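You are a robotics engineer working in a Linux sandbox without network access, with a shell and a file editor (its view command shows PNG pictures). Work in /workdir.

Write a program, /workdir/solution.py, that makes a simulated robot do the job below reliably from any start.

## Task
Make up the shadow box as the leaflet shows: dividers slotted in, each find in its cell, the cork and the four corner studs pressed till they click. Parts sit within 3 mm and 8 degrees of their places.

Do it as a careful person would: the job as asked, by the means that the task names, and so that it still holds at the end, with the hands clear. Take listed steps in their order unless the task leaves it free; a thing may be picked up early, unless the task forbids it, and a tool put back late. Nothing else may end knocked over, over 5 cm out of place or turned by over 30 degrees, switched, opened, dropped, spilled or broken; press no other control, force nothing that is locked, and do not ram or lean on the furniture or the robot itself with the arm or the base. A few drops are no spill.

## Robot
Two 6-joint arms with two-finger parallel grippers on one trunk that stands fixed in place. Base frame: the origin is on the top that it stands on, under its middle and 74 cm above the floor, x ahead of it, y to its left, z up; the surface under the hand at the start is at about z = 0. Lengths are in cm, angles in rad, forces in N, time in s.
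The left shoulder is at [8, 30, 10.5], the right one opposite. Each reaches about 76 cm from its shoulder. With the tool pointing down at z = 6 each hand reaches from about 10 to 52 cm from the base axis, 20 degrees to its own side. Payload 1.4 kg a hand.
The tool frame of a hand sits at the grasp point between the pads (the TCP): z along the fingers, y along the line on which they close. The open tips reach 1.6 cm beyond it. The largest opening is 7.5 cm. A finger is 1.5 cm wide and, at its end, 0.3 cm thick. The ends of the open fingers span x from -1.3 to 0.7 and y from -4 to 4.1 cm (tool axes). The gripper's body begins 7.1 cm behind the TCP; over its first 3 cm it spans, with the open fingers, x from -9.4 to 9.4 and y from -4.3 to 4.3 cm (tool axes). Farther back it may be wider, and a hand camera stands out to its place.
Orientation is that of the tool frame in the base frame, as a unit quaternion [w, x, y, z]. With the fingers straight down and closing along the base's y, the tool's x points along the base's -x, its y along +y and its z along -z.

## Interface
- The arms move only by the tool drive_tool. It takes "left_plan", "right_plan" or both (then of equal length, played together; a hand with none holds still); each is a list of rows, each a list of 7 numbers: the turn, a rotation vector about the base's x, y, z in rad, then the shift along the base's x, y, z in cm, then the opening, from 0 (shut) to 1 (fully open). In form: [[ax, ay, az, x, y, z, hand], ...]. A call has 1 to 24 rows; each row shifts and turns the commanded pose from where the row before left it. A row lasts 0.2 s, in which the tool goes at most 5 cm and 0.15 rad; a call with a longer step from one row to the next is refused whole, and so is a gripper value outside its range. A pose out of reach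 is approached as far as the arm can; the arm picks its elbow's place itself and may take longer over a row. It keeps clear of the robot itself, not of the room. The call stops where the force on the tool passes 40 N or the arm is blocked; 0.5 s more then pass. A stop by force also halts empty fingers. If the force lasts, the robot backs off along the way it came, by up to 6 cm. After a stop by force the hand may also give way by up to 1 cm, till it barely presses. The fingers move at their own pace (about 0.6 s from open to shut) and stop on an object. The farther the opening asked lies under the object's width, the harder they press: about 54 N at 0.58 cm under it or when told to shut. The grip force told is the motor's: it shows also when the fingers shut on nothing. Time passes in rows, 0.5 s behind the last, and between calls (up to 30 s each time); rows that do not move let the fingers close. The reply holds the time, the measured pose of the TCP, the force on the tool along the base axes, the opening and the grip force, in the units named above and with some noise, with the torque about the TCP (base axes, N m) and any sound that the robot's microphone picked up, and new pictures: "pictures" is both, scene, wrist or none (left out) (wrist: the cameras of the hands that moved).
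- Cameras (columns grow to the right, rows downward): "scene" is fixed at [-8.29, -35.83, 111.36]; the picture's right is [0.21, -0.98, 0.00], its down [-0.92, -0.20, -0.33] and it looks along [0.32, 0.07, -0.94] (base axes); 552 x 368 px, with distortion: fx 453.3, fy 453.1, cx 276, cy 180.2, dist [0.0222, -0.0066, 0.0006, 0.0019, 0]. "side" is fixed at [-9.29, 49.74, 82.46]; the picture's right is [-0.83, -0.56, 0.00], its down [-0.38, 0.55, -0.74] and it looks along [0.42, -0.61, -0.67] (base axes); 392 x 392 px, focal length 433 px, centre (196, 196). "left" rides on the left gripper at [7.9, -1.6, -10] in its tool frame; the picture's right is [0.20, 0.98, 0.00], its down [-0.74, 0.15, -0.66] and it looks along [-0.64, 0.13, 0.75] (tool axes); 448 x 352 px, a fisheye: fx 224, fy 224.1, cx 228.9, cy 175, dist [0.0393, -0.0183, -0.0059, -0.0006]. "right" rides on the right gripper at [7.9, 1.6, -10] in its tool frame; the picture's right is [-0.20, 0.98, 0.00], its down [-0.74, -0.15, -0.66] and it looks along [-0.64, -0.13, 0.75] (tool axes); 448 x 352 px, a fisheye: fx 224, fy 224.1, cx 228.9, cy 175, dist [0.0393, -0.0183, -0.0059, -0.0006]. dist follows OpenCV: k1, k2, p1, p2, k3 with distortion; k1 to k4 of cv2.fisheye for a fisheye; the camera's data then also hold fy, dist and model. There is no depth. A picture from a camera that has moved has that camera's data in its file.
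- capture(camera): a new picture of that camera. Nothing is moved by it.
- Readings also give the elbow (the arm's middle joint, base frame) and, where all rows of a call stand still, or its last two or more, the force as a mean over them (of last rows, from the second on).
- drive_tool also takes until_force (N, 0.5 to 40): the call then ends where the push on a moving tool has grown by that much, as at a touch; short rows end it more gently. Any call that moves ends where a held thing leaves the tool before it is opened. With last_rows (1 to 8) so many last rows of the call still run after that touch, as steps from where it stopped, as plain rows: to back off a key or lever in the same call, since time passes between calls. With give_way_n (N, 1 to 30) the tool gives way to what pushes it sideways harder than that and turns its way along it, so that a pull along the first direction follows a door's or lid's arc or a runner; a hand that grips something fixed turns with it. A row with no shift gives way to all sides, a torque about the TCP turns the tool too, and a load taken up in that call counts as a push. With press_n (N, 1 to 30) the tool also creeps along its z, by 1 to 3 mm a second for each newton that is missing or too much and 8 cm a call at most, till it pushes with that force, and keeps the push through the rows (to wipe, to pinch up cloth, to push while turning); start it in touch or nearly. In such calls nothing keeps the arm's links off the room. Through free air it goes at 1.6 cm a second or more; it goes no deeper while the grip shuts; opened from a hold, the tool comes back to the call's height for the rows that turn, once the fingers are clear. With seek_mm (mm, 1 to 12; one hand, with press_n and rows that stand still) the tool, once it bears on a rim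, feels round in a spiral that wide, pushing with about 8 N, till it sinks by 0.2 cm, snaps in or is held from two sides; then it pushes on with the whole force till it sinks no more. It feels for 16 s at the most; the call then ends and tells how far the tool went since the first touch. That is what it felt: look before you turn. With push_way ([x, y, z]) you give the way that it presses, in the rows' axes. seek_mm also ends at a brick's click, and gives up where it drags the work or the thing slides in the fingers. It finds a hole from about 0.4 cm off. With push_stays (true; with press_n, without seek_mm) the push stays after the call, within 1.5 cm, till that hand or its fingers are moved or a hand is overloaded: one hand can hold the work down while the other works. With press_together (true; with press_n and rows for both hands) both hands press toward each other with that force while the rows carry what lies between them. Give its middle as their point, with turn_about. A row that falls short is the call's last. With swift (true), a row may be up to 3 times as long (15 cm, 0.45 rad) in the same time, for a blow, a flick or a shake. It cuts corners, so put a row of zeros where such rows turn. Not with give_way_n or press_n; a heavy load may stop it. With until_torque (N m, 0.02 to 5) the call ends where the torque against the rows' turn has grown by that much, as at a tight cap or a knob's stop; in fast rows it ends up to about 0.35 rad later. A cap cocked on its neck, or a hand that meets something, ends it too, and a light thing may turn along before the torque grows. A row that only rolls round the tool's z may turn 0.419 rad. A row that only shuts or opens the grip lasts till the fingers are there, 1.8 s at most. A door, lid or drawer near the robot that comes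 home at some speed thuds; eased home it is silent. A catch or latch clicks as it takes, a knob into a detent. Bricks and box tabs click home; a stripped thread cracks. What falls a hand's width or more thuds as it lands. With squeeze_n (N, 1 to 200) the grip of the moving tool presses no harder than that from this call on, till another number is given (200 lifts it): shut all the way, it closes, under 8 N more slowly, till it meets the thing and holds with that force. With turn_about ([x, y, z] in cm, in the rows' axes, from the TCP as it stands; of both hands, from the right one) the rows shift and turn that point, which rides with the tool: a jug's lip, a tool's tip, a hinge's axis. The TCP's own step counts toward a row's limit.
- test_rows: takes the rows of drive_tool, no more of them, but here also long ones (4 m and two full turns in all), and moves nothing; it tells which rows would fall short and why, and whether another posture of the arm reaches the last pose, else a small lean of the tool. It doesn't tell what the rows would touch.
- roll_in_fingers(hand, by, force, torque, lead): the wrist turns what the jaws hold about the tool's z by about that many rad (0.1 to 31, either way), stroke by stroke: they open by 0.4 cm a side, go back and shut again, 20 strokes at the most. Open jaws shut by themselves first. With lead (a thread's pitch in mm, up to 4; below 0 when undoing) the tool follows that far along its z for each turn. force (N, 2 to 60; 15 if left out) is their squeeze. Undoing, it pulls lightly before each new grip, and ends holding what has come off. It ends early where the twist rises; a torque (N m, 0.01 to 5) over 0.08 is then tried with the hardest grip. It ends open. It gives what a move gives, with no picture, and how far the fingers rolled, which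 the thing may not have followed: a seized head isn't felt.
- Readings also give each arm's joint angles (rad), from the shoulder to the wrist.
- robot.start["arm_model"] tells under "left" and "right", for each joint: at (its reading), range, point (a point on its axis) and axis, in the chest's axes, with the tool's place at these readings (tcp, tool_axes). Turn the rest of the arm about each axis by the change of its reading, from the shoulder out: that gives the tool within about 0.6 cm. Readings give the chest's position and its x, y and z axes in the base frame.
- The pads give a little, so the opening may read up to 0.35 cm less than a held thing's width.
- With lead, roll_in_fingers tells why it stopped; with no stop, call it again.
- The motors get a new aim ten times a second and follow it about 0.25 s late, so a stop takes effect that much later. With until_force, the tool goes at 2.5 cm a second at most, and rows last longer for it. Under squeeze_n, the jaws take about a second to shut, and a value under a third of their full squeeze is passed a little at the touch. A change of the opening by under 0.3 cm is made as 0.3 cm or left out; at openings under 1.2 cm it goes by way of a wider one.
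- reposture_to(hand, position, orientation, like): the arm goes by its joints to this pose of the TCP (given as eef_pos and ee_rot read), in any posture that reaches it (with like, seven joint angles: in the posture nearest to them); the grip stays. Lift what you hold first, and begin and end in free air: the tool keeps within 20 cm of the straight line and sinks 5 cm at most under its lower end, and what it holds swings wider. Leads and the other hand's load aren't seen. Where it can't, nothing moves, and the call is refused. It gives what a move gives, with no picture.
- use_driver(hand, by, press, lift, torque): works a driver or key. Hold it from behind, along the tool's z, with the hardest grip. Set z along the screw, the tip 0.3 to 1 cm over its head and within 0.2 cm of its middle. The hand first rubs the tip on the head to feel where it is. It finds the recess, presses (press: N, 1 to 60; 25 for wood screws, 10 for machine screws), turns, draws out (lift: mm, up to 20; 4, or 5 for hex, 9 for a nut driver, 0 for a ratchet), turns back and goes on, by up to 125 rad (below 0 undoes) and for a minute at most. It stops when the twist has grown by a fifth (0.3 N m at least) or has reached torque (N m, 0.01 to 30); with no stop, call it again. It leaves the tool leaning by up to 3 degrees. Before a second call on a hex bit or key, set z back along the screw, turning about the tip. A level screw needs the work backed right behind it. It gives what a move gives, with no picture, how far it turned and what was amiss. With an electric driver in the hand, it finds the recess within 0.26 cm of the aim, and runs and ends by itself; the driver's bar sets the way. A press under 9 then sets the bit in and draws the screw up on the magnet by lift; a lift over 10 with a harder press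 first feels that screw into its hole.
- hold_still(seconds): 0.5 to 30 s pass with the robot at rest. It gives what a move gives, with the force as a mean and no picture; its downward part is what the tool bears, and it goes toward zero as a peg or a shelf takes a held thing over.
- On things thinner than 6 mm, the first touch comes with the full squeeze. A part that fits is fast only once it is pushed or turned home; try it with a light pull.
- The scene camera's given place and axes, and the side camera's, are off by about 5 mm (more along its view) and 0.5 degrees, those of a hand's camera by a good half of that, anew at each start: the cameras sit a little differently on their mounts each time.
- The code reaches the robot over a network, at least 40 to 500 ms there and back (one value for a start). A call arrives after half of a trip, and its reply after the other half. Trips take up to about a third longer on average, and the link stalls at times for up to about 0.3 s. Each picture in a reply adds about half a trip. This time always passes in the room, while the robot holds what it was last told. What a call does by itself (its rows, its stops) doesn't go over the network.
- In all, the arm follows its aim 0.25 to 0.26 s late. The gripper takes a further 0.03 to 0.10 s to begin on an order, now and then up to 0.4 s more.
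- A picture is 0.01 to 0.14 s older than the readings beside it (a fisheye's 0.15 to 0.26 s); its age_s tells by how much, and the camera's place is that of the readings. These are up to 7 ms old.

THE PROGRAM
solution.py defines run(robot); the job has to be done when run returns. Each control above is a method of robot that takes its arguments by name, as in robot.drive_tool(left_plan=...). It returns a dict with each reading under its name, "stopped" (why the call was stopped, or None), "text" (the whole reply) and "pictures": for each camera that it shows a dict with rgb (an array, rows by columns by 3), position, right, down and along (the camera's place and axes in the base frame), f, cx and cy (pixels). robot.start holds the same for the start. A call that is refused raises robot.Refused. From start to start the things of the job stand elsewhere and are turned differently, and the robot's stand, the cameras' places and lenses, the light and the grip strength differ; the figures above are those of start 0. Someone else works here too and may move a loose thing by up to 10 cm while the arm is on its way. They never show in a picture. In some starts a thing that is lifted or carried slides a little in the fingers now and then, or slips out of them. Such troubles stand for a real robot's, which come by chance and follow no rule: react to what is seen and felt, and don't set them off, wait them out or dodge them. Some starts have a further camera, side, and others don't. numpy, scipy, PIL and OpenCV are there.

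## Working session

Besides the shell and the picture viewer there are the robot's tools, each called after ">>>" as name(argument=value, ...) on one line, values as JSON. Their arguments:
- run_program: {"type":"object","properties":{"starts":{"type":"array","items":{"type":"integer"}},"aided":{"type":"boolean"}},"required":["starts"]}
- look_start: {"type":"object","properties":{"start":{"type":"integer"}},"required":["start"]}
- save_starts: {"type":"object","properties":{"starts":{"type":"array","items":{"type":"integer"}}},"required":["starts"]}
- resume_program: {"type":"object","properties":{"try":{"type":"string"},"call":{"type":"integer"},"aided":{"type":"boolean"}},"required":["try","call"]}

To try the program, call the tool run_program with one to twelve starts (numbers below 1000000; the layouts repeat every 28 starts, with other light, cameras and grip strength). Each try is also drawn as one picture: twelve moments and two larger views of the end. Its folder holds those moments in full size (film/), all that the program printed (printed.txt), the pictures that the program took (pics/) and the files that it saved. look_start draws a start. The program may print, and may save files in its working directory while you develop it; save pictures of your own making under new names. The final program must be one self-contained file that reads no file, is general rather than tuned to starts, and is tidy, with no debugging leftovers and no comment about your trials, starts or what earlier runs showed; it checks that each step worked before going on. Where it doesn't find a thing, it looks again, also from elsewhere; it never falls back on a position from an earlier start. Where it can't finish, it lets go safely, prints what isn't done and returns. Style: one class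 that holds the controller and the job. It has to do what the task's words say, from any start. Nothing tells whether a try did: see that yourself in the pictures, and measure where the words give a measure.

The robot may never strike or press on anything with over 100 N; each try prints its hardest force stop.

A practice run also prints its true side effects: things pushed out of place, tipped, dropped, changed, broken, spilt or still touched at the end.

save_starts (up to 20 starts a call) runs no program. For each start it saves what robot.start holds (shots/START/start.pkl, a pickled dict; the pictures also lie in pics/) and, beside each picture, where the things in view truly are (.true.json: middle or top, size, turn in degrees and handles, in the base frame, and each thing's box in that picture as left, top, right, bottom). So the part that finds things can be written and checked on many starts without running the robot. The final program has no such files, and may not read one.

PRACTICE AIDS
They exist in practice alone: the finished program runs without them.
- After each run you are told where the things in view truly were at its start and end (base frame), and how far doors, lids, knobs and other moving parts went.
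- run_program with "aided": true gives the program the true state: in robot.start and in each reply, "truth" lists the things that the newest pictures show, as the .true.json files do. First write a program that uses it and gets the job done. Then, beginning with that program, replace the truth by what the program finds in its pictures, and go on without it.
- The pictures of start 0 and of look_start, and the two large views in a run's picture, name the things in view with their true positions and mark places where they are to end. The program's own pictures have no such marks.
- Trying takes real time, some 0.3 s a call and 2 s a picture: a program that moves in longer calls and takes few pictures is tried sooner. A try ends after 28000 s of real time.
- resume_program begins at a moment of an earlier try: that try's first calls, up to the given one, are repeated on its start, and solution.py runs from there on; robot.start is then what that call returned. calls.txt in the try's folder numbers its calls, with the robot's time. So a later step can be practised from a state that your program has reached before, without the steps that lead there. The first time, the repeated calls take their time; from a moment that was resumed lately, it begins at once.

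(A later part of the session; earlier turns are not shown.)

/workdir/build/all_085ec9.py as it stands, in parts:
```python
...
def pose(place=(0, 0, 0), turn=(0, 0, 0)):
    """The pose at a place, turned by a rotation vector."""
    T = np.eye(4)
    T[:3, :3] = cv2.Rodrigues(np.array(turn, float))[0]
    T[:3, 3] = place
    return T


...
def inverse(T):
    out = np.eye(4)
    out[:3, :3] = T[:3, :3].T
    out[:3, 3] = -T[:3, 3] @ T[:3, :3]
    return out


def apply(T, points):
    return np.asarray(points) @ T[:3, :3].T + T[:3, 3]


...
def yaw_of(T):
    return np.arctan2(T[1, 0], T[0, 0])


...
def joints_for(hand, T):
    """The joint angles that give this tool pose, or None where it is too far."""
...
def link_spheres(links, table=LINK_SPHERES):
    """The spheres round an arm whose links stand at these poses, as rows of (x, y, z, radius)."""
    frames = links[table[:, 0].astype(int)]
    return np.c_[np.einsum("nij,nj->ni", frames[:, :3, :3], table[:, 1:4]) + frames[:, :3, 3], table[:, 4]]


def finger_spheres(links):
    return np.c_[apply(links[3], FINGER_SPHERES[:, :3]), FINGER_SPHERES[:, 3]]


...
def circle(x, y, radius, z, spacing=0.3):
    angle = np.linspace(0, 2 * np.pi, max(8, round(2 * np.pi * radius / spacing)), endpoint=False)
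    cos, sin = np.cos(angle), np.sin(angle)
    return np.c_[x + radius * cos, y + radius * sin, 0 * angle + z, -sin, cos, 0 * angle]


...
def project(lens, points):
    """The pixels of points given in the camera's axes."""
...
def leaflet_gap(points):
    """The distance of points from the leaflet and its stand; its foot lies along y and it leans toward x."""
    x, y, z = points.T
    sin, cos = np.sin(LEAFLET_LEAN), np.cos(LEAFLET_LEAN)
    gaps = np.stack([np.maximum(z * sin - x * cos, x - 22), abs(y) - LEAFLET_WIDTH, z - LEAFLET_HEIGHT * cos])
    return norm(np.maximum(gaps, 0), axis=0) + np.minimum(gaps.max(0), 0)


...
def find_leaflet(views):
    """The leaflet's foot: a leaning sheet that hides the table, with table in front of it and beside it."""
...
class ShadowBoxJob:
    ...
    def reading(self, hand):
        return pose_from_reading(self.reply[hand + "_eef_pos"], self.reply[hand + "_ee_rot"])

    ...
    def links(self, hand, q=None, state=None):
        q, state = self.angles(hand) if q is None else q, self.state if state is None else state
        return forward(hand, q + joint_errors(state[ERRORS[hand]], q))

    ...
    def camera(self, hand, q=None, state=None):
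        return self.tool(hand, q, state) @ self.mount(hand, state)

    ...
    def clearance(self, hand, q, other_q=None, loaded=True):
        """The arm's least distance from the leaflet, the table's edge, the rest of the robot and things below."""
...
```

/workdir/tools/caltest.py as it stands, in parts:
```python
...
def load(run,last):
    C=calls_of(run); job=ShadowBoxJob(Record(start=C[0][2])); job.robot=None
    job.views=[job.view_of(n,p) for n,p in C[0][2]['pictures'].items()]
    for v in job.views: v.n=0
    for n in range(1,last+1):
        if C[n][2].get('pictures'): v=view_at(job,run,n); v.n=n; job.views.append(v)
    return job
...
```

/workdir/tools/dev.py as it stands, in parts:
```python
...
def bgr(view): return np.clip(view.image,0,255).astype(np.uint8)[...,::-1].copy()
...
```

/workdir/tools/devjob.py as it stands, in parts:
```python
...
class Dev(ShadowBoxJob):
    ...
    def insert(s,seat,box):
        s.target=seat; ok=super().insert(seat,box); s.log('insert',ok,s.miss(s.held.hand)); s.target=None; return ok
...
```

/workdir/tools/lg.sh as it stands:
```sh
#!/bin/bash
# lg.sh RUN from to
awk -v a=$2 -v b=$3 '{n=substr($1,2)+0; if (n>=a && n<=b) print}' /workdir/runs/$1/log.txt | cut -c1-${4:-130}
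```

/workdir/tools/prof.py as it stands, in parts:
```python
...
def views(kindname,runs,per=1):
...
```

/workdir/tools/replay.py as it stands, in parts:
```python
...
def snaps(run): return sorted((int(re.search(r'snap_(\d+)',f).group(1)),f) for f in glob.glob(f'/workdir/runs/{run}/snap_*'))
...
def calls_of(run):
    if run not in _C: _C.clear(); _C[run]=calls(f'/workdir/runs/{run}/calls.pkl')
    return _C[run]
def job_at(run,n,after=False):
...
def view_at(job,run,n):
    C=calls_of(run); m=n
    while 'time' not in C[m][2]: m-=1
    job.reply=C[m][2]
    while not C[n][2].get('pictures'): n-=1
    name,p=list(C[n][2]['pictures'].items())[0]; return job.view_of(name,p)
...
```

```bash
cd /workdir; cat src/d_vision.py; cat tools/caltest.py | head -40
```

```text
# --------------------------------------------------------------------------------------------- vision

def lens_of(picture):
    return (picture["f"], picture.get("fy", picture["f"]), picture["cx"], picture["cy"],
            tuple(picture.get("dist", [0] * 5)), picture.get("model") == "fisheye", picture["rgb"].shape[:2])


def project(lens, points):
    """The pixels of points given in the camera's axes."""
    fx, fy, cx, cy, k, fisheye, _ = lens
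    x, y, z = np.moveaxis(points, -1, 0)
    if fisheye:
        radius = np.hypot(x, y) + 1e-12
        angle = np.arctan2(radius, z)
        scale = angle * np.polyval([*k[::-1], 1], np.minimum(angle, 1.2) ** 2) / radius
        return np.stack([x * scale * fx + cx, y * scale * fy + cy], -1)
    x, y = x / np.maximum(z, 1e-3), y / np.maximum(z, 1e-3)
    square = np.minimum(x * x + y * y, 1)
    scale = np.polyval([k[4], k[1], k[0], 1], square) + 2 * k[2] * np.clip(y, -1, 1) + 2 * k[3] * np.clip(x, -1, 1)
    return np.stack([(x * scale + k[3] * square) * fx + cx, (y * scale + k[2] * square) * fy + cy], -1)


@lru_cache(maxsize=8)
def pixel_rays(lens):
    """The unit ray of every pixel, in the camera's axes."""
    fx, fy, cx, cy, _, fisheye, shape = lens
    pixels = np.indices(shape)[::-1].transpose(1, 2, 0)
    plane = (pixels - (cx, cy)) / (fx, fy)
    for _ in range(8):
        radius = norm(plane, axis=2, keepdims=True)
        rays = np.dstack([plane * np.sinc(radius / np.pi), np.cos(radius)] if fisheye else [plane, np.ones(shape)])
        plane = plane + (pixels - project(lens, rays)) / (fx, fy)
    return (rays / norm(rays, axis=2, keepdims=True)).astype(np.float32)


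def sample(image, pixels, outside=0.0):
    """The image's values at pixels of shape (rows, columns, 2)."""
    return cv2.remap(image, pixels.astype(np.float32), None, cv2.INTER_LINEAR, borderValue=(outside,) * 3)


def edge_strength(image, pixels, normals, reach, drawn):
    """Steps along the normals, and how strong an edge, or a light stroke, lies at each of them."""
    steps = np.arange(-reach - 2, reach + 2.01, 0.5)
    across = pixels[:, None] + normals[:, None] * steps[:, None]
    along = (normals[:, ::-1] * (-1, 1))[:, None] * 0.8
    colour = sum(cv2.remap(image, (across + side * along).astype(np.float32), None, cv2.INTER_CUBIC,
                           borderMode=cv2.BORDER_REPLICATE) for side in (-1, 0, 1)) / 3
    if drawn:
        change = np.maximum(gaussian_filter1d(colour, 1.5, axis=1) - gaussian_filter1d(colour, 3.0, axis=1), 0) * 2
    else:
        change = gaussian_filter1d(colour, 1.0 if reach < 4 else 2.0, axis=1, order=1) * 2
    return steps, norm(change, axis=2) / (colour.mean((1, 2))[:, None] + 40)


def seen_edges(view, solid, T, others=()):
    """The edge points of the model at pose T in the camera's axes that show, their pixels and their normals."""
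    eye = inverse(T)[:3, 3]
    edges = edges_of(solid, eye)
    edges = edges[~hides(solid, eye, edges[:, :3])]
    points = apply(T, edges[:, :3])
    pixels = project(view.lens, points)
    tangents = (project(view.lens, points + 0.01 * edges[:, 3:] @ T[:3, :3].T) - pixels) * 100
    length = norm(tangents, axis=1)
    keep = (length * norm(points, axis=1) > 0.25 * view.lens[0]) & (sample(view.clear, pixels[None])[0] > 200)
    for other, where in others:
        back = inverse(where)
        keep &= ~hides(other, back[:3, 3], apply(back, points), 0.12)
    return edges[keep, :3], pixels[keep], (tangents[:, ::-1] * (1, -1) / (length[:, None] + 1e-9))[keep]


def match_edges(view, pixels, normals, reach, drawn=False):
    """For each edge point: how far along its normal the picture's edge lies, and how much that counts."""
    steps, strength = edge_strength(view.image, pixels, normals, reach, drawn)
    before, here, after = strength[:, :-2], strength[:, 1:-1], strength[:, 2:]
    steps = steps[1:-1]
    merit = ((here >= before) & (here > after) & (abs(steps) <= reach)) * here ** 0.7 * np.exp(-0.5 * (steps / reach) ** 2)
    best = np.arange(len(pixels)), merit.argmax(1)
    fraction = 0.25 * (before[best] - after[best]) / np.minimum(before[best] - 2 * here[best] + after[best], -1e-9)
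    weight = np.minimum(1, here[best] / 0.15) * (merit[best] > 0) * (here[best] > 0.035)
    return steps[best[1]] + np.clip(fraction, -0.25, 0.25), weight


def edge_jacobian(lens, T, points, normals):
    """How the points move along their normals with a [shift, turn] of the model."""
    moved = project(lens, apply(T, points[None] + np.r_[np.zeros((1, 3)), np.eye(3) * 1e-3][:, None]))
    slope = ((moved[1:] - moved[0]) * normals).sum(2).T * 1e3
    return np.c_[slope, np.cross(points, slope)]


def fit(view, solid, expected, spread, reaches, start=None, others=()):
    """Fit the model's pose in the camera's axes to the picture's edges.

    It is expected with the given spread (standard deviations or a covariance of [shift, turn]). Returns the
    pose, the information that the picture holds on it, and the share of its edge points that were found.
    """
    T = expected if start is None else start
    prior = np.diag(np.array(spread, float) ** -2) if np.ndim(spread) == 1 else np.linalg.inv(spread)
    result = Record(pose=T, information=np.zeros((6, 6)), share=0.0, count=0)
    for reach in reaches:
        points, pixels, normals = seen_edges(view, solid, T, others)
        if len(points) < 8:
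            break
        misses, weight = match_edges(view, pixels, normals, reach, solid.drawn)
        J = edge_jacobian(view.lens, T, points, normals)
        scale, step = max(0.35, reach / 4), np.zeros(6)
        for turn in range(5):
            robust = weight ** 2 / (1 + ((misses - J @ step) / (scale if turn else 3 * scale)) ** 2) / (2 * scale) ** 2
            information = J.T @ (J * robust[:, None])
            step = np.linalg.solve(information + prior, J.T @ (robust * misses) - prior @ offset(expected, T))
        T = nudged(T, step)
        found = (abs(misses - J @ step) < 0.7) * np.minimum(1, 2 * weight)
        result = Record(pose=T, information=information, share=found.mean(), count=found.sum())
    return result


def edge_field(view, drawn):
    """The direction of edges, or of light strokes, as (cos, sin) of twice its angle; it fades where they are weak."""
    smooth = np.log(cv2.GaussianBlur(view.image, (0, 0), 0.8) + 20)
    if drawn:
        xx, xy, yy = (cv2.Sobel(smooth.mean(2), -1, *order) / -4 for order in ((2, 0), (1, 1), (0, 2)))
        scale = (xx + yy > 0) / (np.hypot(xx - yy, 2 * xy) + 0.08)
    else:
        dx, dy = cv2.Sobel(smooth, -1, 1, 0) / 8, cv2.Sobel(smooth, -1, 0, 1) / 8
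        xx, xy, yy = (dx * dx).sum(2), (dx * dy).sum(2), (dy * dy).sum(2)
        scale = 1 / (xx + yy + 0.006)
    return (np.dstack([xx - yy, 2 * xy]) * (scale * (view.clear > 200))[..., None]).astype(np.float32)


def scan(view, solid, T, reach, turns=(0,), spacing=0.3, others=()):
    """Poses of the model, shifted in its plane by up to reach and turned, that suit the edges; the best first."""
    field = cv2.GaussianBlur(edge_field(view, solid.drawn), (0, 0), 0.25 * spacing * view.lens[0] / norm(T[:3, 3]))
    steps = np.arange(-round(reach / spacing), round(reach / spacing) + 1) * spacing
    shifts = np.stack(np.meshgrid(steps, steps, [0]), -1).reshape(-1, 3)
    found = []
    for turn in turns:
        points, _, normals = seen_edges(view, solid, T @ flat_pose(0, 0, turn), others)
        if len(points) >= 8:
            some = np.linspace(0, len(points) - 1, min(250, len(points))).astype(int)
            pixels = project(view.lens, apply(T, apply(flat_pose(0, 0, turn), points[some]) + shifts[:, None]))
            x, y = normals[some].T
            score = (sample(field, pixels) * np.c_[x * x - y * y, 2 * x * y]).sum(2).mean(1).reshape(len(steps), -1)
            peaks = np.flatnonzero(score >= cv2.dilate(score, np.ones((3, 3), np.uint8)))
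            found += [(score.flat[peak], T @ flat_pose(*shifts[peak, :2], turn)) for peak in peaks]
    return [where for _, where in sorted(found, key=lambda pair: -pair[0])]


# caltest.py RUN [first close call, last] : redo the calibration from a run's pictures
from replay import *
def load(run,last):
    C=calls_of(run); job=ShadowBoxJob(Record(start=C[0][2])); job.robot=None
    job.views=[job.view_of(n,p) for n,p in C[0][2]['pictures'].items()]
    for v in job.views: v.n=0
    for n in range(1,last+1):
        if C[n][2].get('pictures'): v=view_at(job,run,n); v.n=n; job.views.append(v)
    return job
if __name__=='__main__':
    run,a,b=sys.argv[1],int(sys.argv[2]),int(sys.argv[3]); job=load(run,b); close=[v for v in job.views if v.n>=a]
    print(job.calibrate(close),job.state[BOX_STATE])
    for h in HANDS: print(h,job.state[ERRORS[h]],job.state[MOUNT[h]])
    ims=[]
    for v in job.best_of_box([v for v in job.views if v.hand]):
        f=job.fit_box(v); print(v.n,v.hand,'share %.2f n %d'%(f.share,f.count),'surprise %.0f'%surprise(f.clue,job.state),f.clue[0](job.state))
        if v.n>=a: ims.append(cv2.resize(draw(v,BOX,f.pose,2,r=6),None,fx=.55,fy=.55,interpolation=cv2.INTER_AREA)[::-1,::-1])
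    while len(ims)%3: ims.append(ims[0]*0)
    cv2.imwrite('/workdir/v/a.png',np.vstack([np.hstack(ims[i:i+3]) for i in range(0,len(ims),3)]))
```

```bash
cd /workdir/tools; cat > leaftest.py <<'E'
# leaftest.py RUN... : leaflet as found from start pictures and from all survey pictures
from caltest import *
import os
def survey_views(run):
    n=snaps(run)[0][0]; job=load(run,n); d=pickle.load(open(snaps(run)[0][1],'rb')); job.state=d['state']
    for v in job.views:
        if v.hand: v.camera=job.camera(v.hand,v.q)
    return job,d
def txt(T): return '%3.0f %3.0f %3.0f'%(*T[:2,3],yaw_of(T)/DEG)
if __name__=='__main__':
  for run in sys.argv[1:]:
    job,d=survey_views(run); first=load(run,0).views
    print(run,int(run.split('start')[1])%28,len(first),'first',txt(find_leaflet(first)),'| all',txt(find_leaflet(job.views)),'| run',txt(d['leaflet']),flush=True)
E
time python leaftest.py $(cd ../runs; ls -d 024_*)
```

```text
024_start57 1 4 first  49 -10  -3 | all  48 -10  -6 | run  48 -10  -6
024_start60 4 4 first  40 -16   0 | all  40 -16   0 | run  40 -16   0
024_start66 10 4 first  49   8  -6 | all  49   8  -6 | run  49   8  -6
024_start67 11 4 first  50   0  -3 | all  50   0  -3 | run  50   0  -3
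024_start69 13 4 first  47  -5   0 | all  46  -4   0 | run  46  -4   0
024_start70 14 4 first  48 -15  -9 | all  48 -15  -9 | run  48 -15  -9
024_start71 15 4 first  47  26   0 | all  47  26   3 | run  47  26   3
024_start74 18 4 first  48  -5   9 | all  48  -6   9 | run  48  -6   9
024_start75 19 4 first  50  15   6 | all  49  16   6 | run  49  16   6
024_start76 20 4 first  46 -14   0 | all  46 -15   0 | run  46 -15   0
024_start77 21 4 first  51  19   3 | all  50  20   0 | run  50  20   0
024_start78 22 4 first  48  16   3 | all  48  16   3 | run  48  16   3
real	0m39.086s
user	0m38.463s
sys	0m0.729s
```

```bash
cd /workdir/tools; ls ../runs/024_start70 | grep -v snap | head; ls ../runs/024_start70/film | head -20; cat > /tmp/s.py <<'E'
import sys; sys.path.insert(0,'/workdir/tools')
from leaftest import *
run='024_start70'; job,d=survey_views(run); v=job.views[0]; ims=[]
P=np.array([(0,y,0) for y in np.arange(-21,21.1,1)]+[(s*.5,y,s*.866) for y in (-21,21) for s in np.arange(0,28)])
for v in job.views[:4]:
  if v.hand: continue
  im=bgr(v)
  for p in project(v.lens,apply(inverse(v.camera)@d['leaflet'],P)): cv2.circle(im,tuple(int(x) for x in p),1,(255,255,0),-1)
  ims.append(cv2.resize(im,None,fx=500/im.shape[0],fy=500/im.shape[0]))
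cv2.imwrite('/workdir/v/a.png',np.hstack(ims))
E
python /tmp/s.py
```

```text
calls.pkl
calls.txt
film
film.png
fits.pkl
log.txt
pics
printed.txt
solution.py
00_0s.png
01_41s.png
02_86s.png
03_155s.png
04_217s.png
05_310s.png
06_485s.png
07_669s.png
08_875s.png
09_1024s.png
10_1200s.png
11_1359s.png
```

View /workdir/v/a.png

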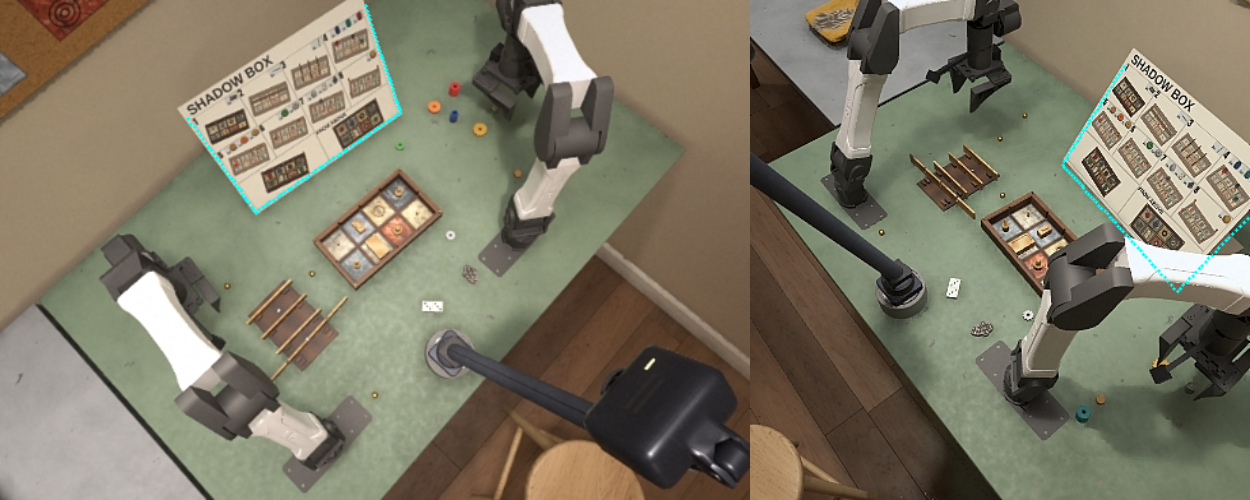

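View /workdir/runs/024_start70/film.png

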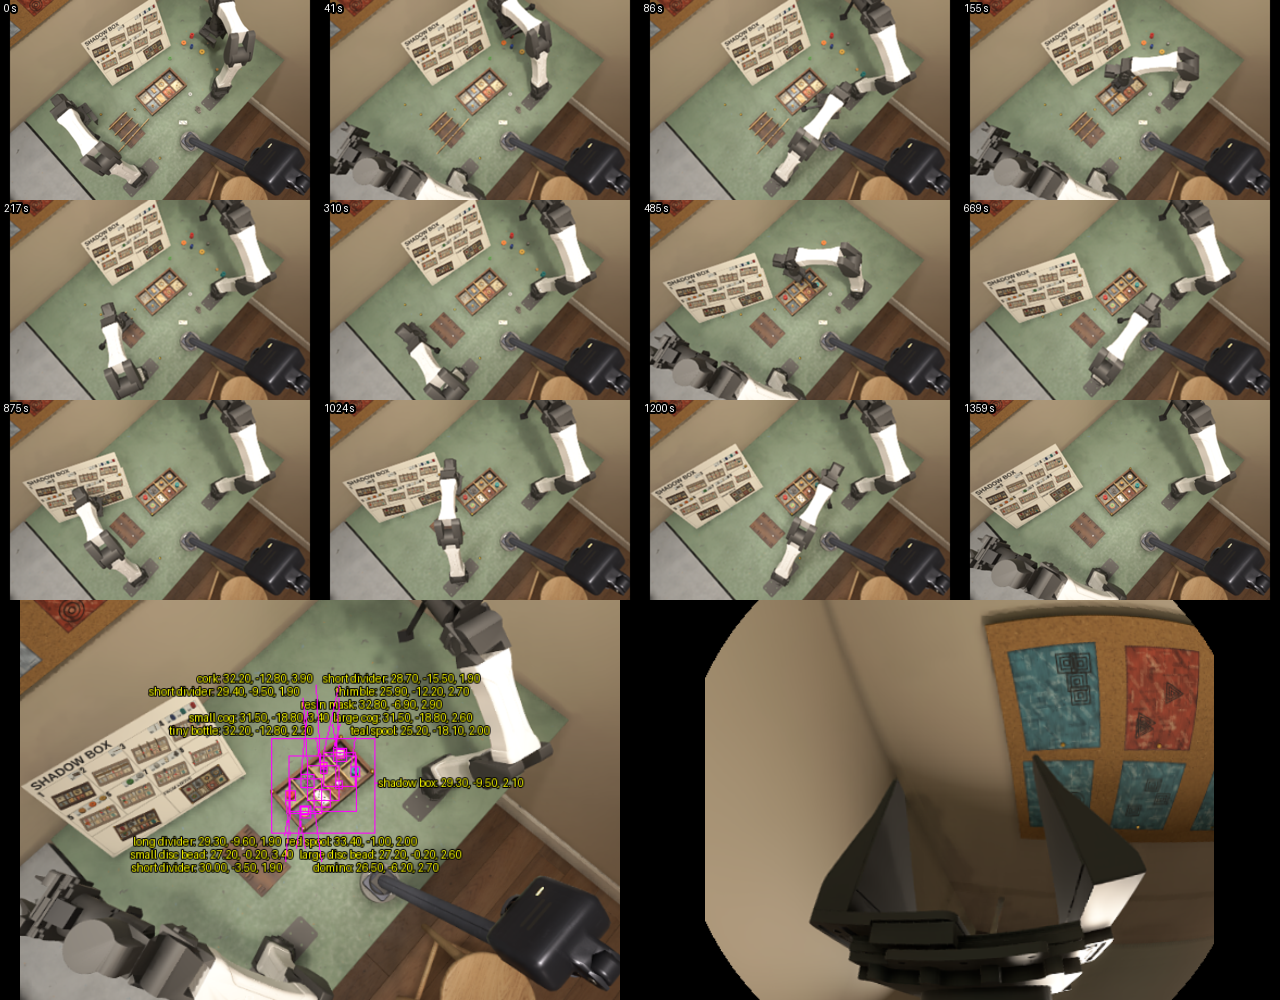

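```bash
cd /workdir; cat runs/024_start70/printed.txt | head; grep PLAN runs/024_start70/log.txt | sed -n 4,11p | cut -c1-120; cd tools; cat > /tmp/s.py <<'E'
import sys; sys.path.insert(0,'/workdir/tools')
from replay import *
run='024_start70'; C=calls_of(run); ims=[]
P=np.array([(0,y,0) for y in np.arange(-21,21.1,1)]+[(s*.5,y,s*.866) for y in (-21,21) for s in np.arange(0,28)])
ns=[n for n,c in enumerate(C) if c[2].get('pictures') and 300<c[2].get('time',0)<490]
print(ns)
for n in ns[::max(1,len(ns)//20+1)][:20]:
    job=job_at(run,n); v=view_at(job,run,n); im=bgr(v)
    L=apply(inverse(v.camera)@job.leaflet,P)
    for p in project(v.lens,L[L[:,2]>0.3*norm(L,axis=1)]): cv2.circle(im,tuple(int(x) for x in p),2,(255,255,0),-1)
    im=cv2.resize(im[::-1,::-1],None,fx=.6,fy=.6,interpolation=cv2.INTER_AREA); cv2.putText(im,'%d %s'%(n,v.hand),(3,14),0,.5,(255,255,255),1); ims.append(im)
while len(ims)%5: ims.append(ims[0]*0)
cv2.imwrite('/workdir/v/a.png',np.vstack([np.hstack(ims[i:i+5]) for i in range(0,len(ims),5)]))
E
python /tmp/s.py
```

```text
missing 0 [] unseen []
#128 t249 PLAN short divider right lean 30 cost 3.1 w0.4/2.4 lead 0 gap 19.2 from [35 18] to [28 -16] 
#138 t272 PLAN short divider left lean 20 cost 3.5 w0.4/2.4 lead 0 gap 16.3 from [35 18] to [28 -16] 
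#156 t304 PLAN short divider left lean 30 cost 3.1 w0.4/2.4 lead 0 gap 8.9 from [39 30] to [28 -16] 
#179 t343 PLAN bottle right lean 0 cost 1.0 w2.0/4.0 lead 0 gap 11.6 from [34 -43] to [31 -13] 
#202 t384 PLAN teal spool right lean 20 cost 2.2 w2.4/3.7 lead 0 gap 1.4 from [9 -41] to [24 -19] 
#221 t414 PLAN red spool right lean 0 cost 1.3 w2.4/4.3 lead 0 gap 12.0 from [38 -49] to [33 -2] 
#244 t453 PLAN cork right lean 0 cost 0.8 w1.6/3.6 lead 0 gap 2.3 from [13 -42] to [31 -14] 
#268 t494 PLAN large bead right lean 0 cost 1.4 w3.0/5.0 lead 0 gap 12.7 from [39 -42] to [26 -1] 
[153, 156, 158, 164, 166, 179, 184, 186, 190, 192, 202, 205, 207, 211, 213, 221, 223, 225, 232, 234, 244, 246, 249, 255, 257]
```

View /workdir/v/a.png

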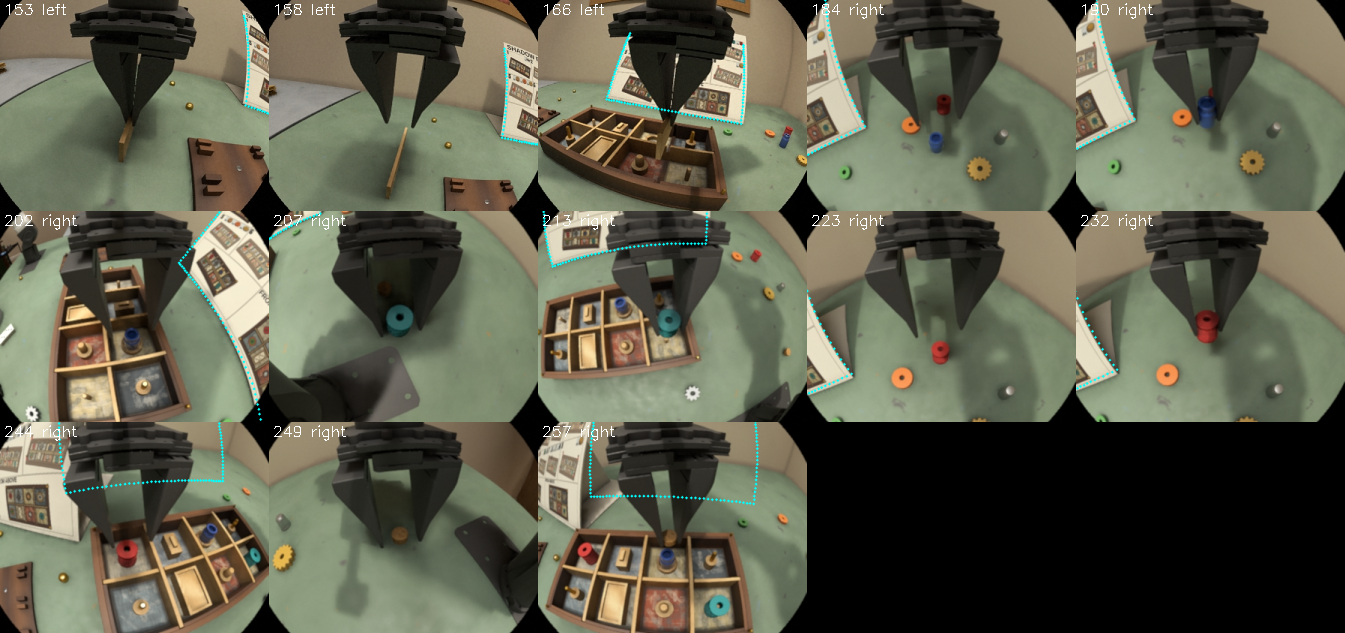

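```bash
cd /workdir/tools; ./lg.sh 024_start70 231 236 140; cat > /tmp/s.py <<'E'
import sys; sys.path.insert(0,'/workdir/tools')
from replay import *
np.set_printoptions(precision=2,suppress=True,linewidth=150)
run='024_start70'; C=calls_of(run); job=job_at(run,233); job.reply=C[232][2]; hand='right'
print([C[n][0] for n in range(231,236)])
aim=job.reading(hand)
for row in C[234][1]['right_plan']:
    aim=aim.copy(); aim[:3,:3]=pose(turn=row[:3])[:3,:3]@aim[:3,:3]; aim[:3,3]+=row[3:6]
    q=joints_for(hand,aim); L=job.links(hand,q); s=np.vstack([link_spheres(L),finger_spheres(L)])
    loc=apply(inverse(job.leaflet),s[:,:3]); g=leaflet_gap(loc)-s[:,3]; i=g.argmin()
    print(aim[:3,3],q,'%.1f'%job.clearance(hand,q),'%.1f'%g.min(),i,loc[i])
print(C[234][2]['right_eef_pos'],C[234][2]['right_force'])
E
python /tmp/s.py
```

```text
#231 t433  close True 2.24 25.4 [0.10 -0.06 0.17]
#232 t435  glide rise  err [0.02 0.07 -0.64] F [-1 1 -0] 
#232 t435  held merit 0.74 n 60 [-0.01 -0.00 -0.00] [-6 -6 0]  
#232 t435 pick True
#234 t439  box share 0.78 n 442 [-0.28 -0.14 -0.04] [-3 11 2]
#234 t439  held merit 0.84 n 67 [-0.01 -0.01 -0.00] [-6 -6 -0]  
#236 t443  settle True n 2 err [-0.28 0.12 0.22] miss [0.33 -0.10 2.53] 12
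['drive_tool', 'drive_tool', 'test_rows', 'drive_tool', 'drive_tool']
[ 40.78 -46.6    7.91] [-0.46  0.58  1.25  1.26  1.54  0.02] 1.6 10.2 24 [  0.42 -32.47  12.94]
[ 42.28 -43.17   7.98] [-0.37  0.58  1.24  1.26  1.54  0.08] 3.6 6.5 16 [  4.96 -29.09  15.93]
[ 43.45 -39.61   8.04] [-0.28  0.58  1.24  1.27  1.54  0.14] 1.9 2.9 16 [  5.61 -25.32  15.99]
[ 44.29 -35.96   8.1 ] [-0.19  0.58  1.24  1.27  1.54  0.2 ] -0.5 0.5 16 [  5.92 -21.51  16.05]
[ 44.79 -32.25   8.17] [-0.1   0.58  1.23  1.27  1.54  0.26] -0.5 0.5 16 [  5.9  -17.67  16.1 ]
[ 44.95 -28.5    8.23] [-0.01  0.58  1.23  1.27  1.54  0.32] -0.1 0.9 16 [  5.53 -13.85  16.16]
[ 44.76 -24.74   8.29] [0.08 0.58 1.23 1.27 1.54 0.38] 0.5 1.5 16 [  4.83 -10.08  16.21]
[ 44.23 -21.02   8.35] [0.17 0.59 1.23 1.27 1.54 0.44] 1.4 2.4 16 [ 3.8  -6.38 16.27]
[ 43.36 -17.36   8.42] [0.26 0.59 1.22 1.27 1.54 0.5 ] 2.6 3.6 16 [ 2.45 -2.78 16.32]
[ 42.15 -13.78   8.48] [0.35 0.59 1.22 1.28 1.54 0.56] 4.1 5.1 16 [ 0.78  0.69 16.37]
[ 40.62 -10.33   8.54] [0.44 0.59 1.22 1.28 1.53 0.63] 5.8 6.8 16 [-1.18  4.   16.42]
[38.77 -7.03  8.6 ] [0.53 0.59 1.22 1.28 1.53 0.69] 7.8 8.8 16 [-3.43  7.12 16.46]
[36.63 -3.9   8.67] [0.62 0.59 1.21 1.28 1.53 0.75] 10.0 11.0 16 [-5.95 10.04 16.51]
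[34.2  -0.98  8.73] [0.71 0.59 1.21 1.28 1.53 0.81] 12.3 13.3 15 [-8.57  7.52 16.56]
[32.89  0.39  8.76] [0.75 0.59 1.21 1.28 1.53 0.84] 13.5 14.5 15 [-9.97  8.77 16.58]
[32.89  0.39  8.76] [0.75 0.59 1.21 1.28 1.53 0.84] 13.5 14.5 15 [-9.97  8.77 16.58]
[32.89  0.39  8.76] [0.75 0.59 1.21 1.28 1.53 0.84] 13.5 14.5 15 [-9.97  8.77 16.58]
[32.74, 0.3, 8.56] [-0.3, 0.4, 0.3]
```

```bash
cd /workdir/tools; cat > leafmoved.py <<'E'
# leafmoved.py RUN : first and last film frames overlaid (what moved shows coloured)
import sys,glob,cv2,numpy as np
ims=[]
for d in sorted(glob.glob(f'/workdir/runs/{sys.argv[1]}_start*'),key=lambda d:int(d.split('start')[1])):
    F=sorted(glob.glob(d+'/film/*.png'))
    if not F: continue
    a,b=(cv2.imread(f,0) for f in (F[0],F[-1])); im=cv2.resize(np.dstack([a,a,b]),(330,220),interpolation=cv2.INTER_AREA); cv2.putText(im,d.split('start')[1],(3,14),0,.5,(255,255,255),1); ims.append(im)
while len(ims)%4: ims.append(ims[0]*0)
cv2.imwrite('/workdir/v/a.png',np.vstack([np.hstack(ims[i:i+4]) for i in range(0,len(ims),4)]))
E
python leafmoved.py 024
```

```text
(no output)
```

View /workdir/v/a.png

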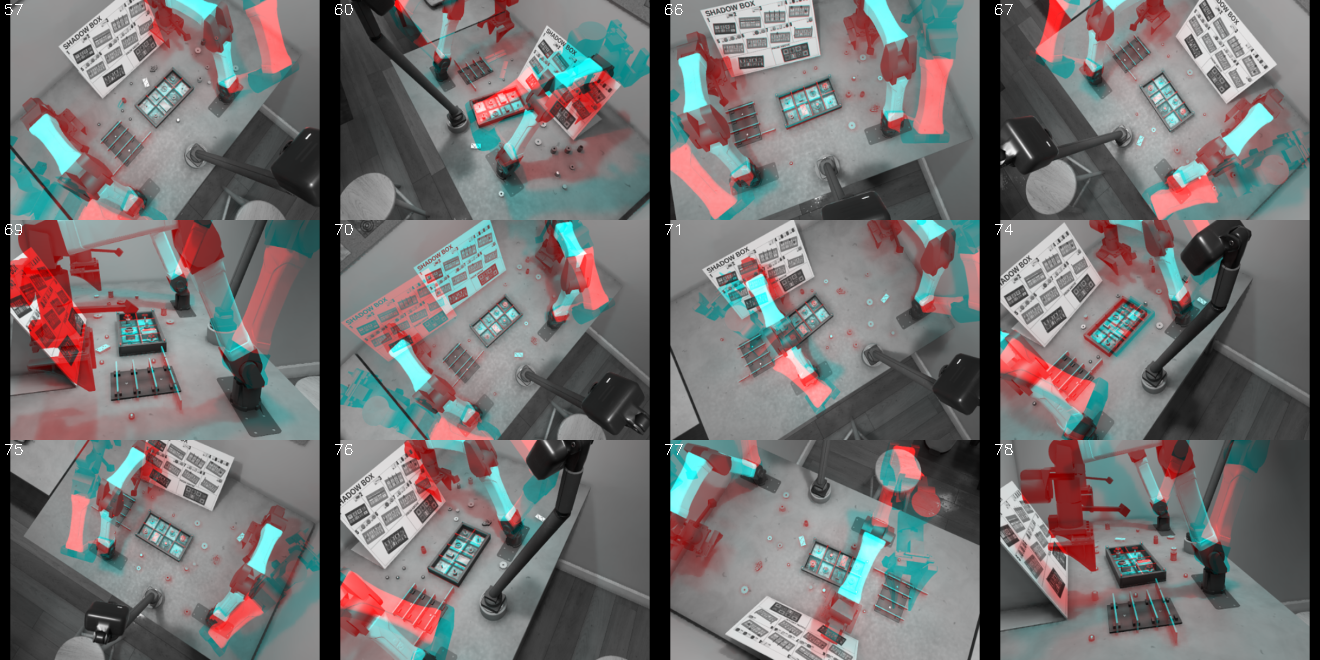

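```bash
cd /workdir; for k in 69 71 66 67; do a=$(grep "PLAN domino" runs/024_start$k/log.txt | tail -1 | sed 's/#\([0-9]*\).*/\1/'); b=$(grep "SEATED domino" runs/024_start$k/log.txt | head -1 | sed 's/#\([0-9]*\).*/\1/'); echo == $k; tools/lg.sh 024_start$k $((b-9)) $b 110 | grep -v "box share\|PLAN"; grep "ED domino\|EN domino" runs/024_start$k/log.txt | tail -1; done
```

```text
== 69
#394 t776  settle True n 3 err [-0.04 0.06 0.08] miss [-0.05 -0.14 0.60] 4
#395 t778  glide insert  err [0.09 0.10 0.71] F [-1 1 6] miss [-0.19 -0.20 0.26] 6
#396 t782  WIGGLE insert miss [-0.25 -0.38 0.23] 4
#397 t784  glide work_in 3 err [0.12 0.26 0.65] F [-2 -1 8] miss [-0.22 -0.38 0.20] 3
#397 t784 insert True miss [-0.22 -0.38 0.20] 3
#398 t785  glide ease  err [0.01 0.03 0.07] F [-2 -1 2] 
#400 t788  glide rise  err [0.07 -0.18 -0.46] F [1 2 0] 
#400 t788 UNSEEN domino rating 0.51 share 0.51 n 50 [-0.09 0.14 0.01] [8 16 -96]
#402 t791 SEATED domino rating 0.85 share 0.85 n 81 [-0.23 0.06 0.03] [11 10 2]
#529 t1039 SEATED domino rating 0.98 share 0.98 n 90 [-0.21 0.05 0.02] [7 1 1]
== 71
#353 t635  held merit 0.79 n 72 [-0.01 0.01 -0.00] [-13 1 -5]  
#354 t637  settle True n 1 err [-0.05 -0.03 0.08] miss [0.05 0.03 0.75] -4
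#355 t637  held merit 0.86 n 75 [-0.02 -0.00 0.00] [-4 1 -2]  miss [-0.02 0.01 0.75] -4
#357 t641  settle True n 2 err [-0.05 0.02 0.04] miss [0.04 -0.04 0.56] -4
#358 t642  glide insert  err [-0.10 0.03 0.55] F [-0 -0 8] miss [0.09 -0.05 0.10] -5
#359 t644  glide work_in 3 err [-0.12 0.01 0.46] F [-1 1 9] miss [0.12 -0.02 0.01] -6
#359 t644 insert True miss [0.12 -0.02 0.01] -6
#360 t644  glide ease  err [0.04 0.02 0.04] F [-1 0 2] 
#362 t647  glide rise  err [-0.10 0.10 -0.46] F [-2 0 -3] 
#362 t647 SEATED domino rating 0.86 share 0.86 n 85 [-0.05 -0.14 0.01] [-49 5 -7]
#574 t998 SEATED domino rating 0.96 share 0.96 n 93 [-0.06 -0.18 0.01] [-13 14 -13]
== 66
#363 t682  settle True n 1 err [-0.00 -0.01 -0.08] miss [0.01 0.00 0.44] 2
#364 t684  glide insert  err [0.07 -0.01 0.57] F [1 1 4] miss [-0.07 0.01 0.12] 2
#364 t684  BLOCKED excess -0.10 miss [-0.07 0.01 0.12] 2
#365 t684  held merit 0.91 n 81 [-0.00 -0.00 -0.00] [1 0 -0]  miss [-0.09 0.04 0.12] 1
#367 t688  settle True n 2 err [-0.05 -0.05 -0.08] miss [0.05 0.05 0.44] -3
#368 t690  glide insert  err [0.01 0.01 0.55] F [2 1 4] miss [-0.01 -0.02 0.10] 1
#369 t692  glide work_in 3 err [0.08 -0.06 0.51] F [-2 -2 6] miss [-0.08 0.05 0.06] -1
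#369 t692 insert True miss [-0.08 0.05 0.06] -1
#370 t692  glide ease  err [-0.02 0.02 0.11] F [2 4 2] 
#372 t695  glide rise  err [-0.02 -0.13 -0.63] F [-0 -0 -1] 
#372 t695 SEATED domino rating 0.98 share 0.98 n 97 [-0.04 -0.04 -0.01] [3 -4 -5]
#495 t916 SEATED domino rating 0.95 share 0.95 n 90 [-0.04 -0.03 0.00] [10 0 1]
== 67
#336 t596  glide rise  err [0.04 0.02 -0.53] F [0 -0 -1] 
#336 t596  held merit 0.92 n 81 [-0.07 -0.00 -0.01] [2 -0 3]  
#336 t596 pick True
#338 t599  held merit 0.88 n 77 [-0.01 0.01 -0.00] [-2 -1 -2]  
#339 t601  settle True n 1 err [0.08 -0.11 0.06] miss [-0.11 0.12 0.72] -2
#340 t601  held merit 0.85 n 74 [-0.00 0.00 -0.00] [-3 -1 -1]  miss [-0.15 0.05 0.73] -2
#341 t603  settle True n 1 err [0.00 -0.06 -0.02] miss [-0.01 0.06 0.50] 4
#342 t605  glide insert  err [-0.04 0.06 0.47] F [-1 1 2] miss [0.04 -0.06 0.02] 1
#342 t605 insert True miss [0.04 -0.06 0.02] 1
#343 t606  glide ease  err [0.01 0.05 0.06] F [1 -1 -0] 
#345 t608  glide rise  err [-0.15 0.22 -0.52] F [0 1 -1] 
#345 t608 SEATED domino rating 0.96 share 0.96 n 93 [-0.04 -0.02 0.02] [18 9 1]
#470 t824 SEATED domino rating 0.86 share 0.98 n 44 [-0.05 -0.03 0.00] [4 -1 2]
```

```bash
cd /workdir; grep -l "left the tool" runs/*/log.txt | tr '\n' ' '; echo; for f in runs/*/log.txt; do grep -B3 -H "LOSE\|left the tool" $f | grep "LOSE\|left the tool" | cut -c1-110; done | head -40; echo; grep -c SLID runs/0{19,20,24}*/log.txt | grep -v ":0" | tr '\n' ' '
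```

```text
runs/024_start74/log.txt 
runs/017_start1/log.txt:#59 t144 LOSE
runs/017_start1/log.txt:#70 t162 LOSE
runs/017_start1/log.txt:#81 t184 LOSE
runs/017_start1/log.txt:#90 t198 LOSE
runs/017_start1/log.txt:#251 t470 LOSE
runs/017_start1/log.txt:#379 t800 LOSE
runs/017_start1/log.txt:#388 t814 LOSE
runs/017_start1/log.txt:#397 t828 LOSE
runs/017_start1/log.txt:#407 t844 LOSE
runs/017_start1/log.txt:#416 t857 LOSE
runs/017_start1/log.txt:#426 t873 LOSE
runs/017_start1/log.txt:#436 t889 LOSE
runs/017_start1/log.txt:#445 t905 LOSE
runs/017_start1/log.txt:#455 t921 LOSE
runs/017_start1/log.txt:#465 t937 LOSE
runs/017_start1/log.txt:#476 t955 LOSE
runs/017_start1/log.txt:#486 t972 LOSE
runs/017_start1/log.txt:#496 t988 LOSE
runs/017_start1/log.txt:#507 t1010 LOSE
runs/017_start1/log.txt:#519 t1036 LOSE
runs/017_start1/log.txt:#528 t1052 LOSE
runs/017_start1/log.txt:#537 t1068 LOSE
runs/017_start1/log.txt:#546 t1082 LOSE
runs/017_start1/log.txt:#555 t1097 LOSE
runs/017_start1/log.txt:#565 t1115 LOSE
runs/017_start1/log.txt:#584 t1154 LOSE
runs/017_start1/log.txt:#593 t1170 LOSE
runs/017_start1/log.txt:#603 t1188 LOSE
runs/017_start1/log.txt:#613 t1205 LOSE
runs/017_start1/log.txt:#623 t1222 LOSE
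runs/017_start1/log.txt:#632 t1238 LOSE
runs/017_start1/log.txt:#641 t1253 LOSE
runs/017_start1/log.txt:#651 t1269 LOSE
runs/017_start1/log.txt:#660 t1285 LOSE
runs/017_start1/log.txt:#669 t1301 LOSE
runs/017_start1/log.txt:#678 t1316 LOSE
runs/017_start1/log.txt:#690 t1337 LOSE
runs/017_start1/log.txt:#700 t1354 LOSE
runs/017_start1/log.txt:#710 t1371 LOSE
runs/017_start1/log.txt:#719 t1386 LOSE

runs/019_start12/log.txt:3 runs/019_start13/log.txt:2 runs/019_start14/log.txt:1 runs/019_start15/log.txt:3 runs/019_start22/log.txt:5 runs/024_start57/log.txt:3 runs/024_start60/log.txt:37 runs/024_start66/log.txt:3 runs/024_start70/log.txt:2 runs/024_start74/log.txt:2 runs/024_start75/log.txt:13 runs/024_start77/log.txt:3 grep: runs/020*/log.txt: No such file or directory
```

```bash
cd /workdir; for f in runs/019*/log.txt runs/024*/log.txt runs/023*/log.txt; do grep -H "LOSE\|left the tool\|thud" $f | cut -c1-100; done | head; for k in 66 70 75 77 57; do echo == $k; awk '/PLAN/{p=$4" "$5} /SLID/{print p, $0}' runs/024_start$k/log.txt | cut -c1-120 | head -8; done; tools/lg.sh 024_start74 596 640 130 | grep -v "box share" | head -50
```

```text
runs/024_start74/log.txt:#635 t1340 drive False stopped in row 3 (right hand): the held thing left t
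runs/024_start74/log.txt:#639 t1344 LOSE
== 66
cork right #245 t482  held merit 0.94 n 24 [-0.28 0.01 -0.12] [-70 -18 -0] SLID 
cork right #247 t486  held merit 0.92 n 24 [0.01 -0.00 0.00] [-1 0 0] SLID 
cork right #249 t488  held merit 0.96 n 25 [-0.01 0.00 -0.00] [-1 0 0] SLID miss [0.15 -0.07 1.17] 4
== 70
corner stud #567 t1009  held merit 0.74 n 12 [0.22 -0.01 0.36] [-53 -14 0] SLID miss [-0.03 -0.08 0.52] -0
corner stud #578 t1032  held merit 0.62 n 10 [-0.20 -0.00 -0.41] [161 43 0] SLID miss [-0.31 -0.14 0.93] 2
== 75
corner stud #447 t829  held merit 0.96 n 12 [-0.26 -0.01 -0.29] [0 71 -0] SLID 
corner stud #449 t831  held merit 1.00 n 12 [-0.00 -0.01 0.00] [0 0 -0] SLID 
corner stud #468 t863  held merit 0.61 n 12 [0.10 -0.00 0.25] [-0 -34 0] SLID miss [0.08 0.01 0.73] -4
corner stud #478 t878  held merit 0.77 n 12 [-0.09 0.00 0.01] [0 0 -0] SLID miss [-0.08 -0.07 -0.29] -0
corner stud #490 t897  held merit 0.81 n 11 [-0.36 0.00 0.05] [-0 0 -0] SLID miss [-0.44 -0.22 -0.29] -2
corner stud #501 t917  held merit 0.69 n 9 [-0.33 -0.00 0.05] [-0 0 -0] SLID miss [-0.46 0.01 0.01] 4
corner stud #513 t936  held merit 0.80 n 10 [-0.12 -0.00 -0.31] [0 -53 0] SLID miss [-0.24 0.01 0.32] -3
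corner stud #523 t950  held merit 0.63 n 8 [0.35 -0.00 -0.03] [0 0 -0] SLID miss [0.25 -0.03 0.23] -4
== 77
red spool #185 t364  held merit 0.84 n 74 [-0.34 -0.00 0.50] [12 -12 -0] SLID 
red spool #187 t368  held merit 0.94 n 77 [-0.01 0.00 -0.00] [1 -1 -0] SLID 
red spool #189 t370  held merit 0.84 n 69 [0.01 0.00 0.00] [-1 2 0] SLID miss [-0.10 -0.10 2.44] 3
== 57
long divider #63 t154  held merit 0.69 n 60 [0.19 -0.01 -0.10] [1 -18 -1] SLID 
long divider #65 t158  held merit 0.73 n 52 [0.03 -0.02 0.01] [0 3 -3] SLID 
long divider #67 t160  held merit 0.80 n 56 [0.02 0.00 0.01] [1 4 -0] SLID miss [-0.06 0.10 3.55] -1
#596 t1262  settle True n 5 err [-0.13 -1.63 -0.12] 
#597 t1264  glide feel_table  err [-0.18 -1.68 0.73] F [-0 2 7] 
#597 t1264  table 0.18
#602 t1274  settle True n 5 err [-0.11 -1.70 -0.04] 
#603 t1277  close False 0.0 18.5 
#605 t1280  glide rise  err [-0.03 -1.80 -0.58] F [0 -0 -1] 
#605 t1280 pick False
#605 t1280 PLAN large bead right lean 10 cost 1.5 w3.0/5.0 lead 0 gap 1.3 from [11 4] to [23 -2] 
#607 t1283  measure large bead 0.58 [-0.63 0.60 0.22 -0.00]
#612 t1293  settle True n 5 err [-0.26 -1.57 -0.15] 
#613 t1295  glide feel_table  err [-0.16 -1.49 0.75] F [-1 -2 7] 
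#613 t1295  table 0.2
#618 t1306  settle True n 5 err [-0.21 -1.49 -0.08] 
#619 t1308  close True 2.57 21.2 [0.00 1.51 0.11]
#620 t1310  glide rise  err [-0.18 -1.56 -0.61] F [-0 -0 -1] 
#620 t1310  held merit 0.89 n 67 [-0.04 -0.00 -0.01] [11 -0 -0]  
#620 t1310 pick True
#622 t1313  held merit 0.74 n 55 [0.00 -0.02 -0.02] [11 0 -0]  
#627 t1325  settle True n 5 err [-0.38 -0.49 0.12] miss [0.52 -0.35 2.54] -1
#628 t1325  held merit 0.76 n 57 [-0.03 0.01 0.00] [2 -1 0]  miss [0.52 -0.37 2.58] -3
#633 t1336  settle True n 5 err [-0.32 -0.33 0.19] miss [0.35 -0.29 2.46] -3
#634 t1338  glide insert  err [-0.26 -0.53 0.49] F [0 1 3] miss [0.54 -0.23 1.72] 2
#635 t1340 drive False stopped in row 3 (right hand): the held thing left the tool; the commanded pose is now the measured one ['s
#635 t1340  glide work_in 3 err [-0.09 -1.25 0.04] F [-2 -2 -0] miss [1.31 0.02 0.91] -7
#636 t1341  glide ease  err [-0.33 1.24 -0.09] F [-1 -2 -0] miss [0.09 -0.40 0.82] 3
#637 t1341 insert False miss [0.20 -0.22 0.80] -2
#638 t1342  glide ease  err [-0.44 1.24 -0.07] F [1 0 1] 
#639 t1344  glide rise  err [-0.42 1.47 -0.17] F [-1 -4 -1] 
#639 t1344   deliver -> False
#639 t1344 LOSE
#640 t1345  glide rise  err [-0.49 1.43 -0.06] F [-1 -3 -1] 
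```

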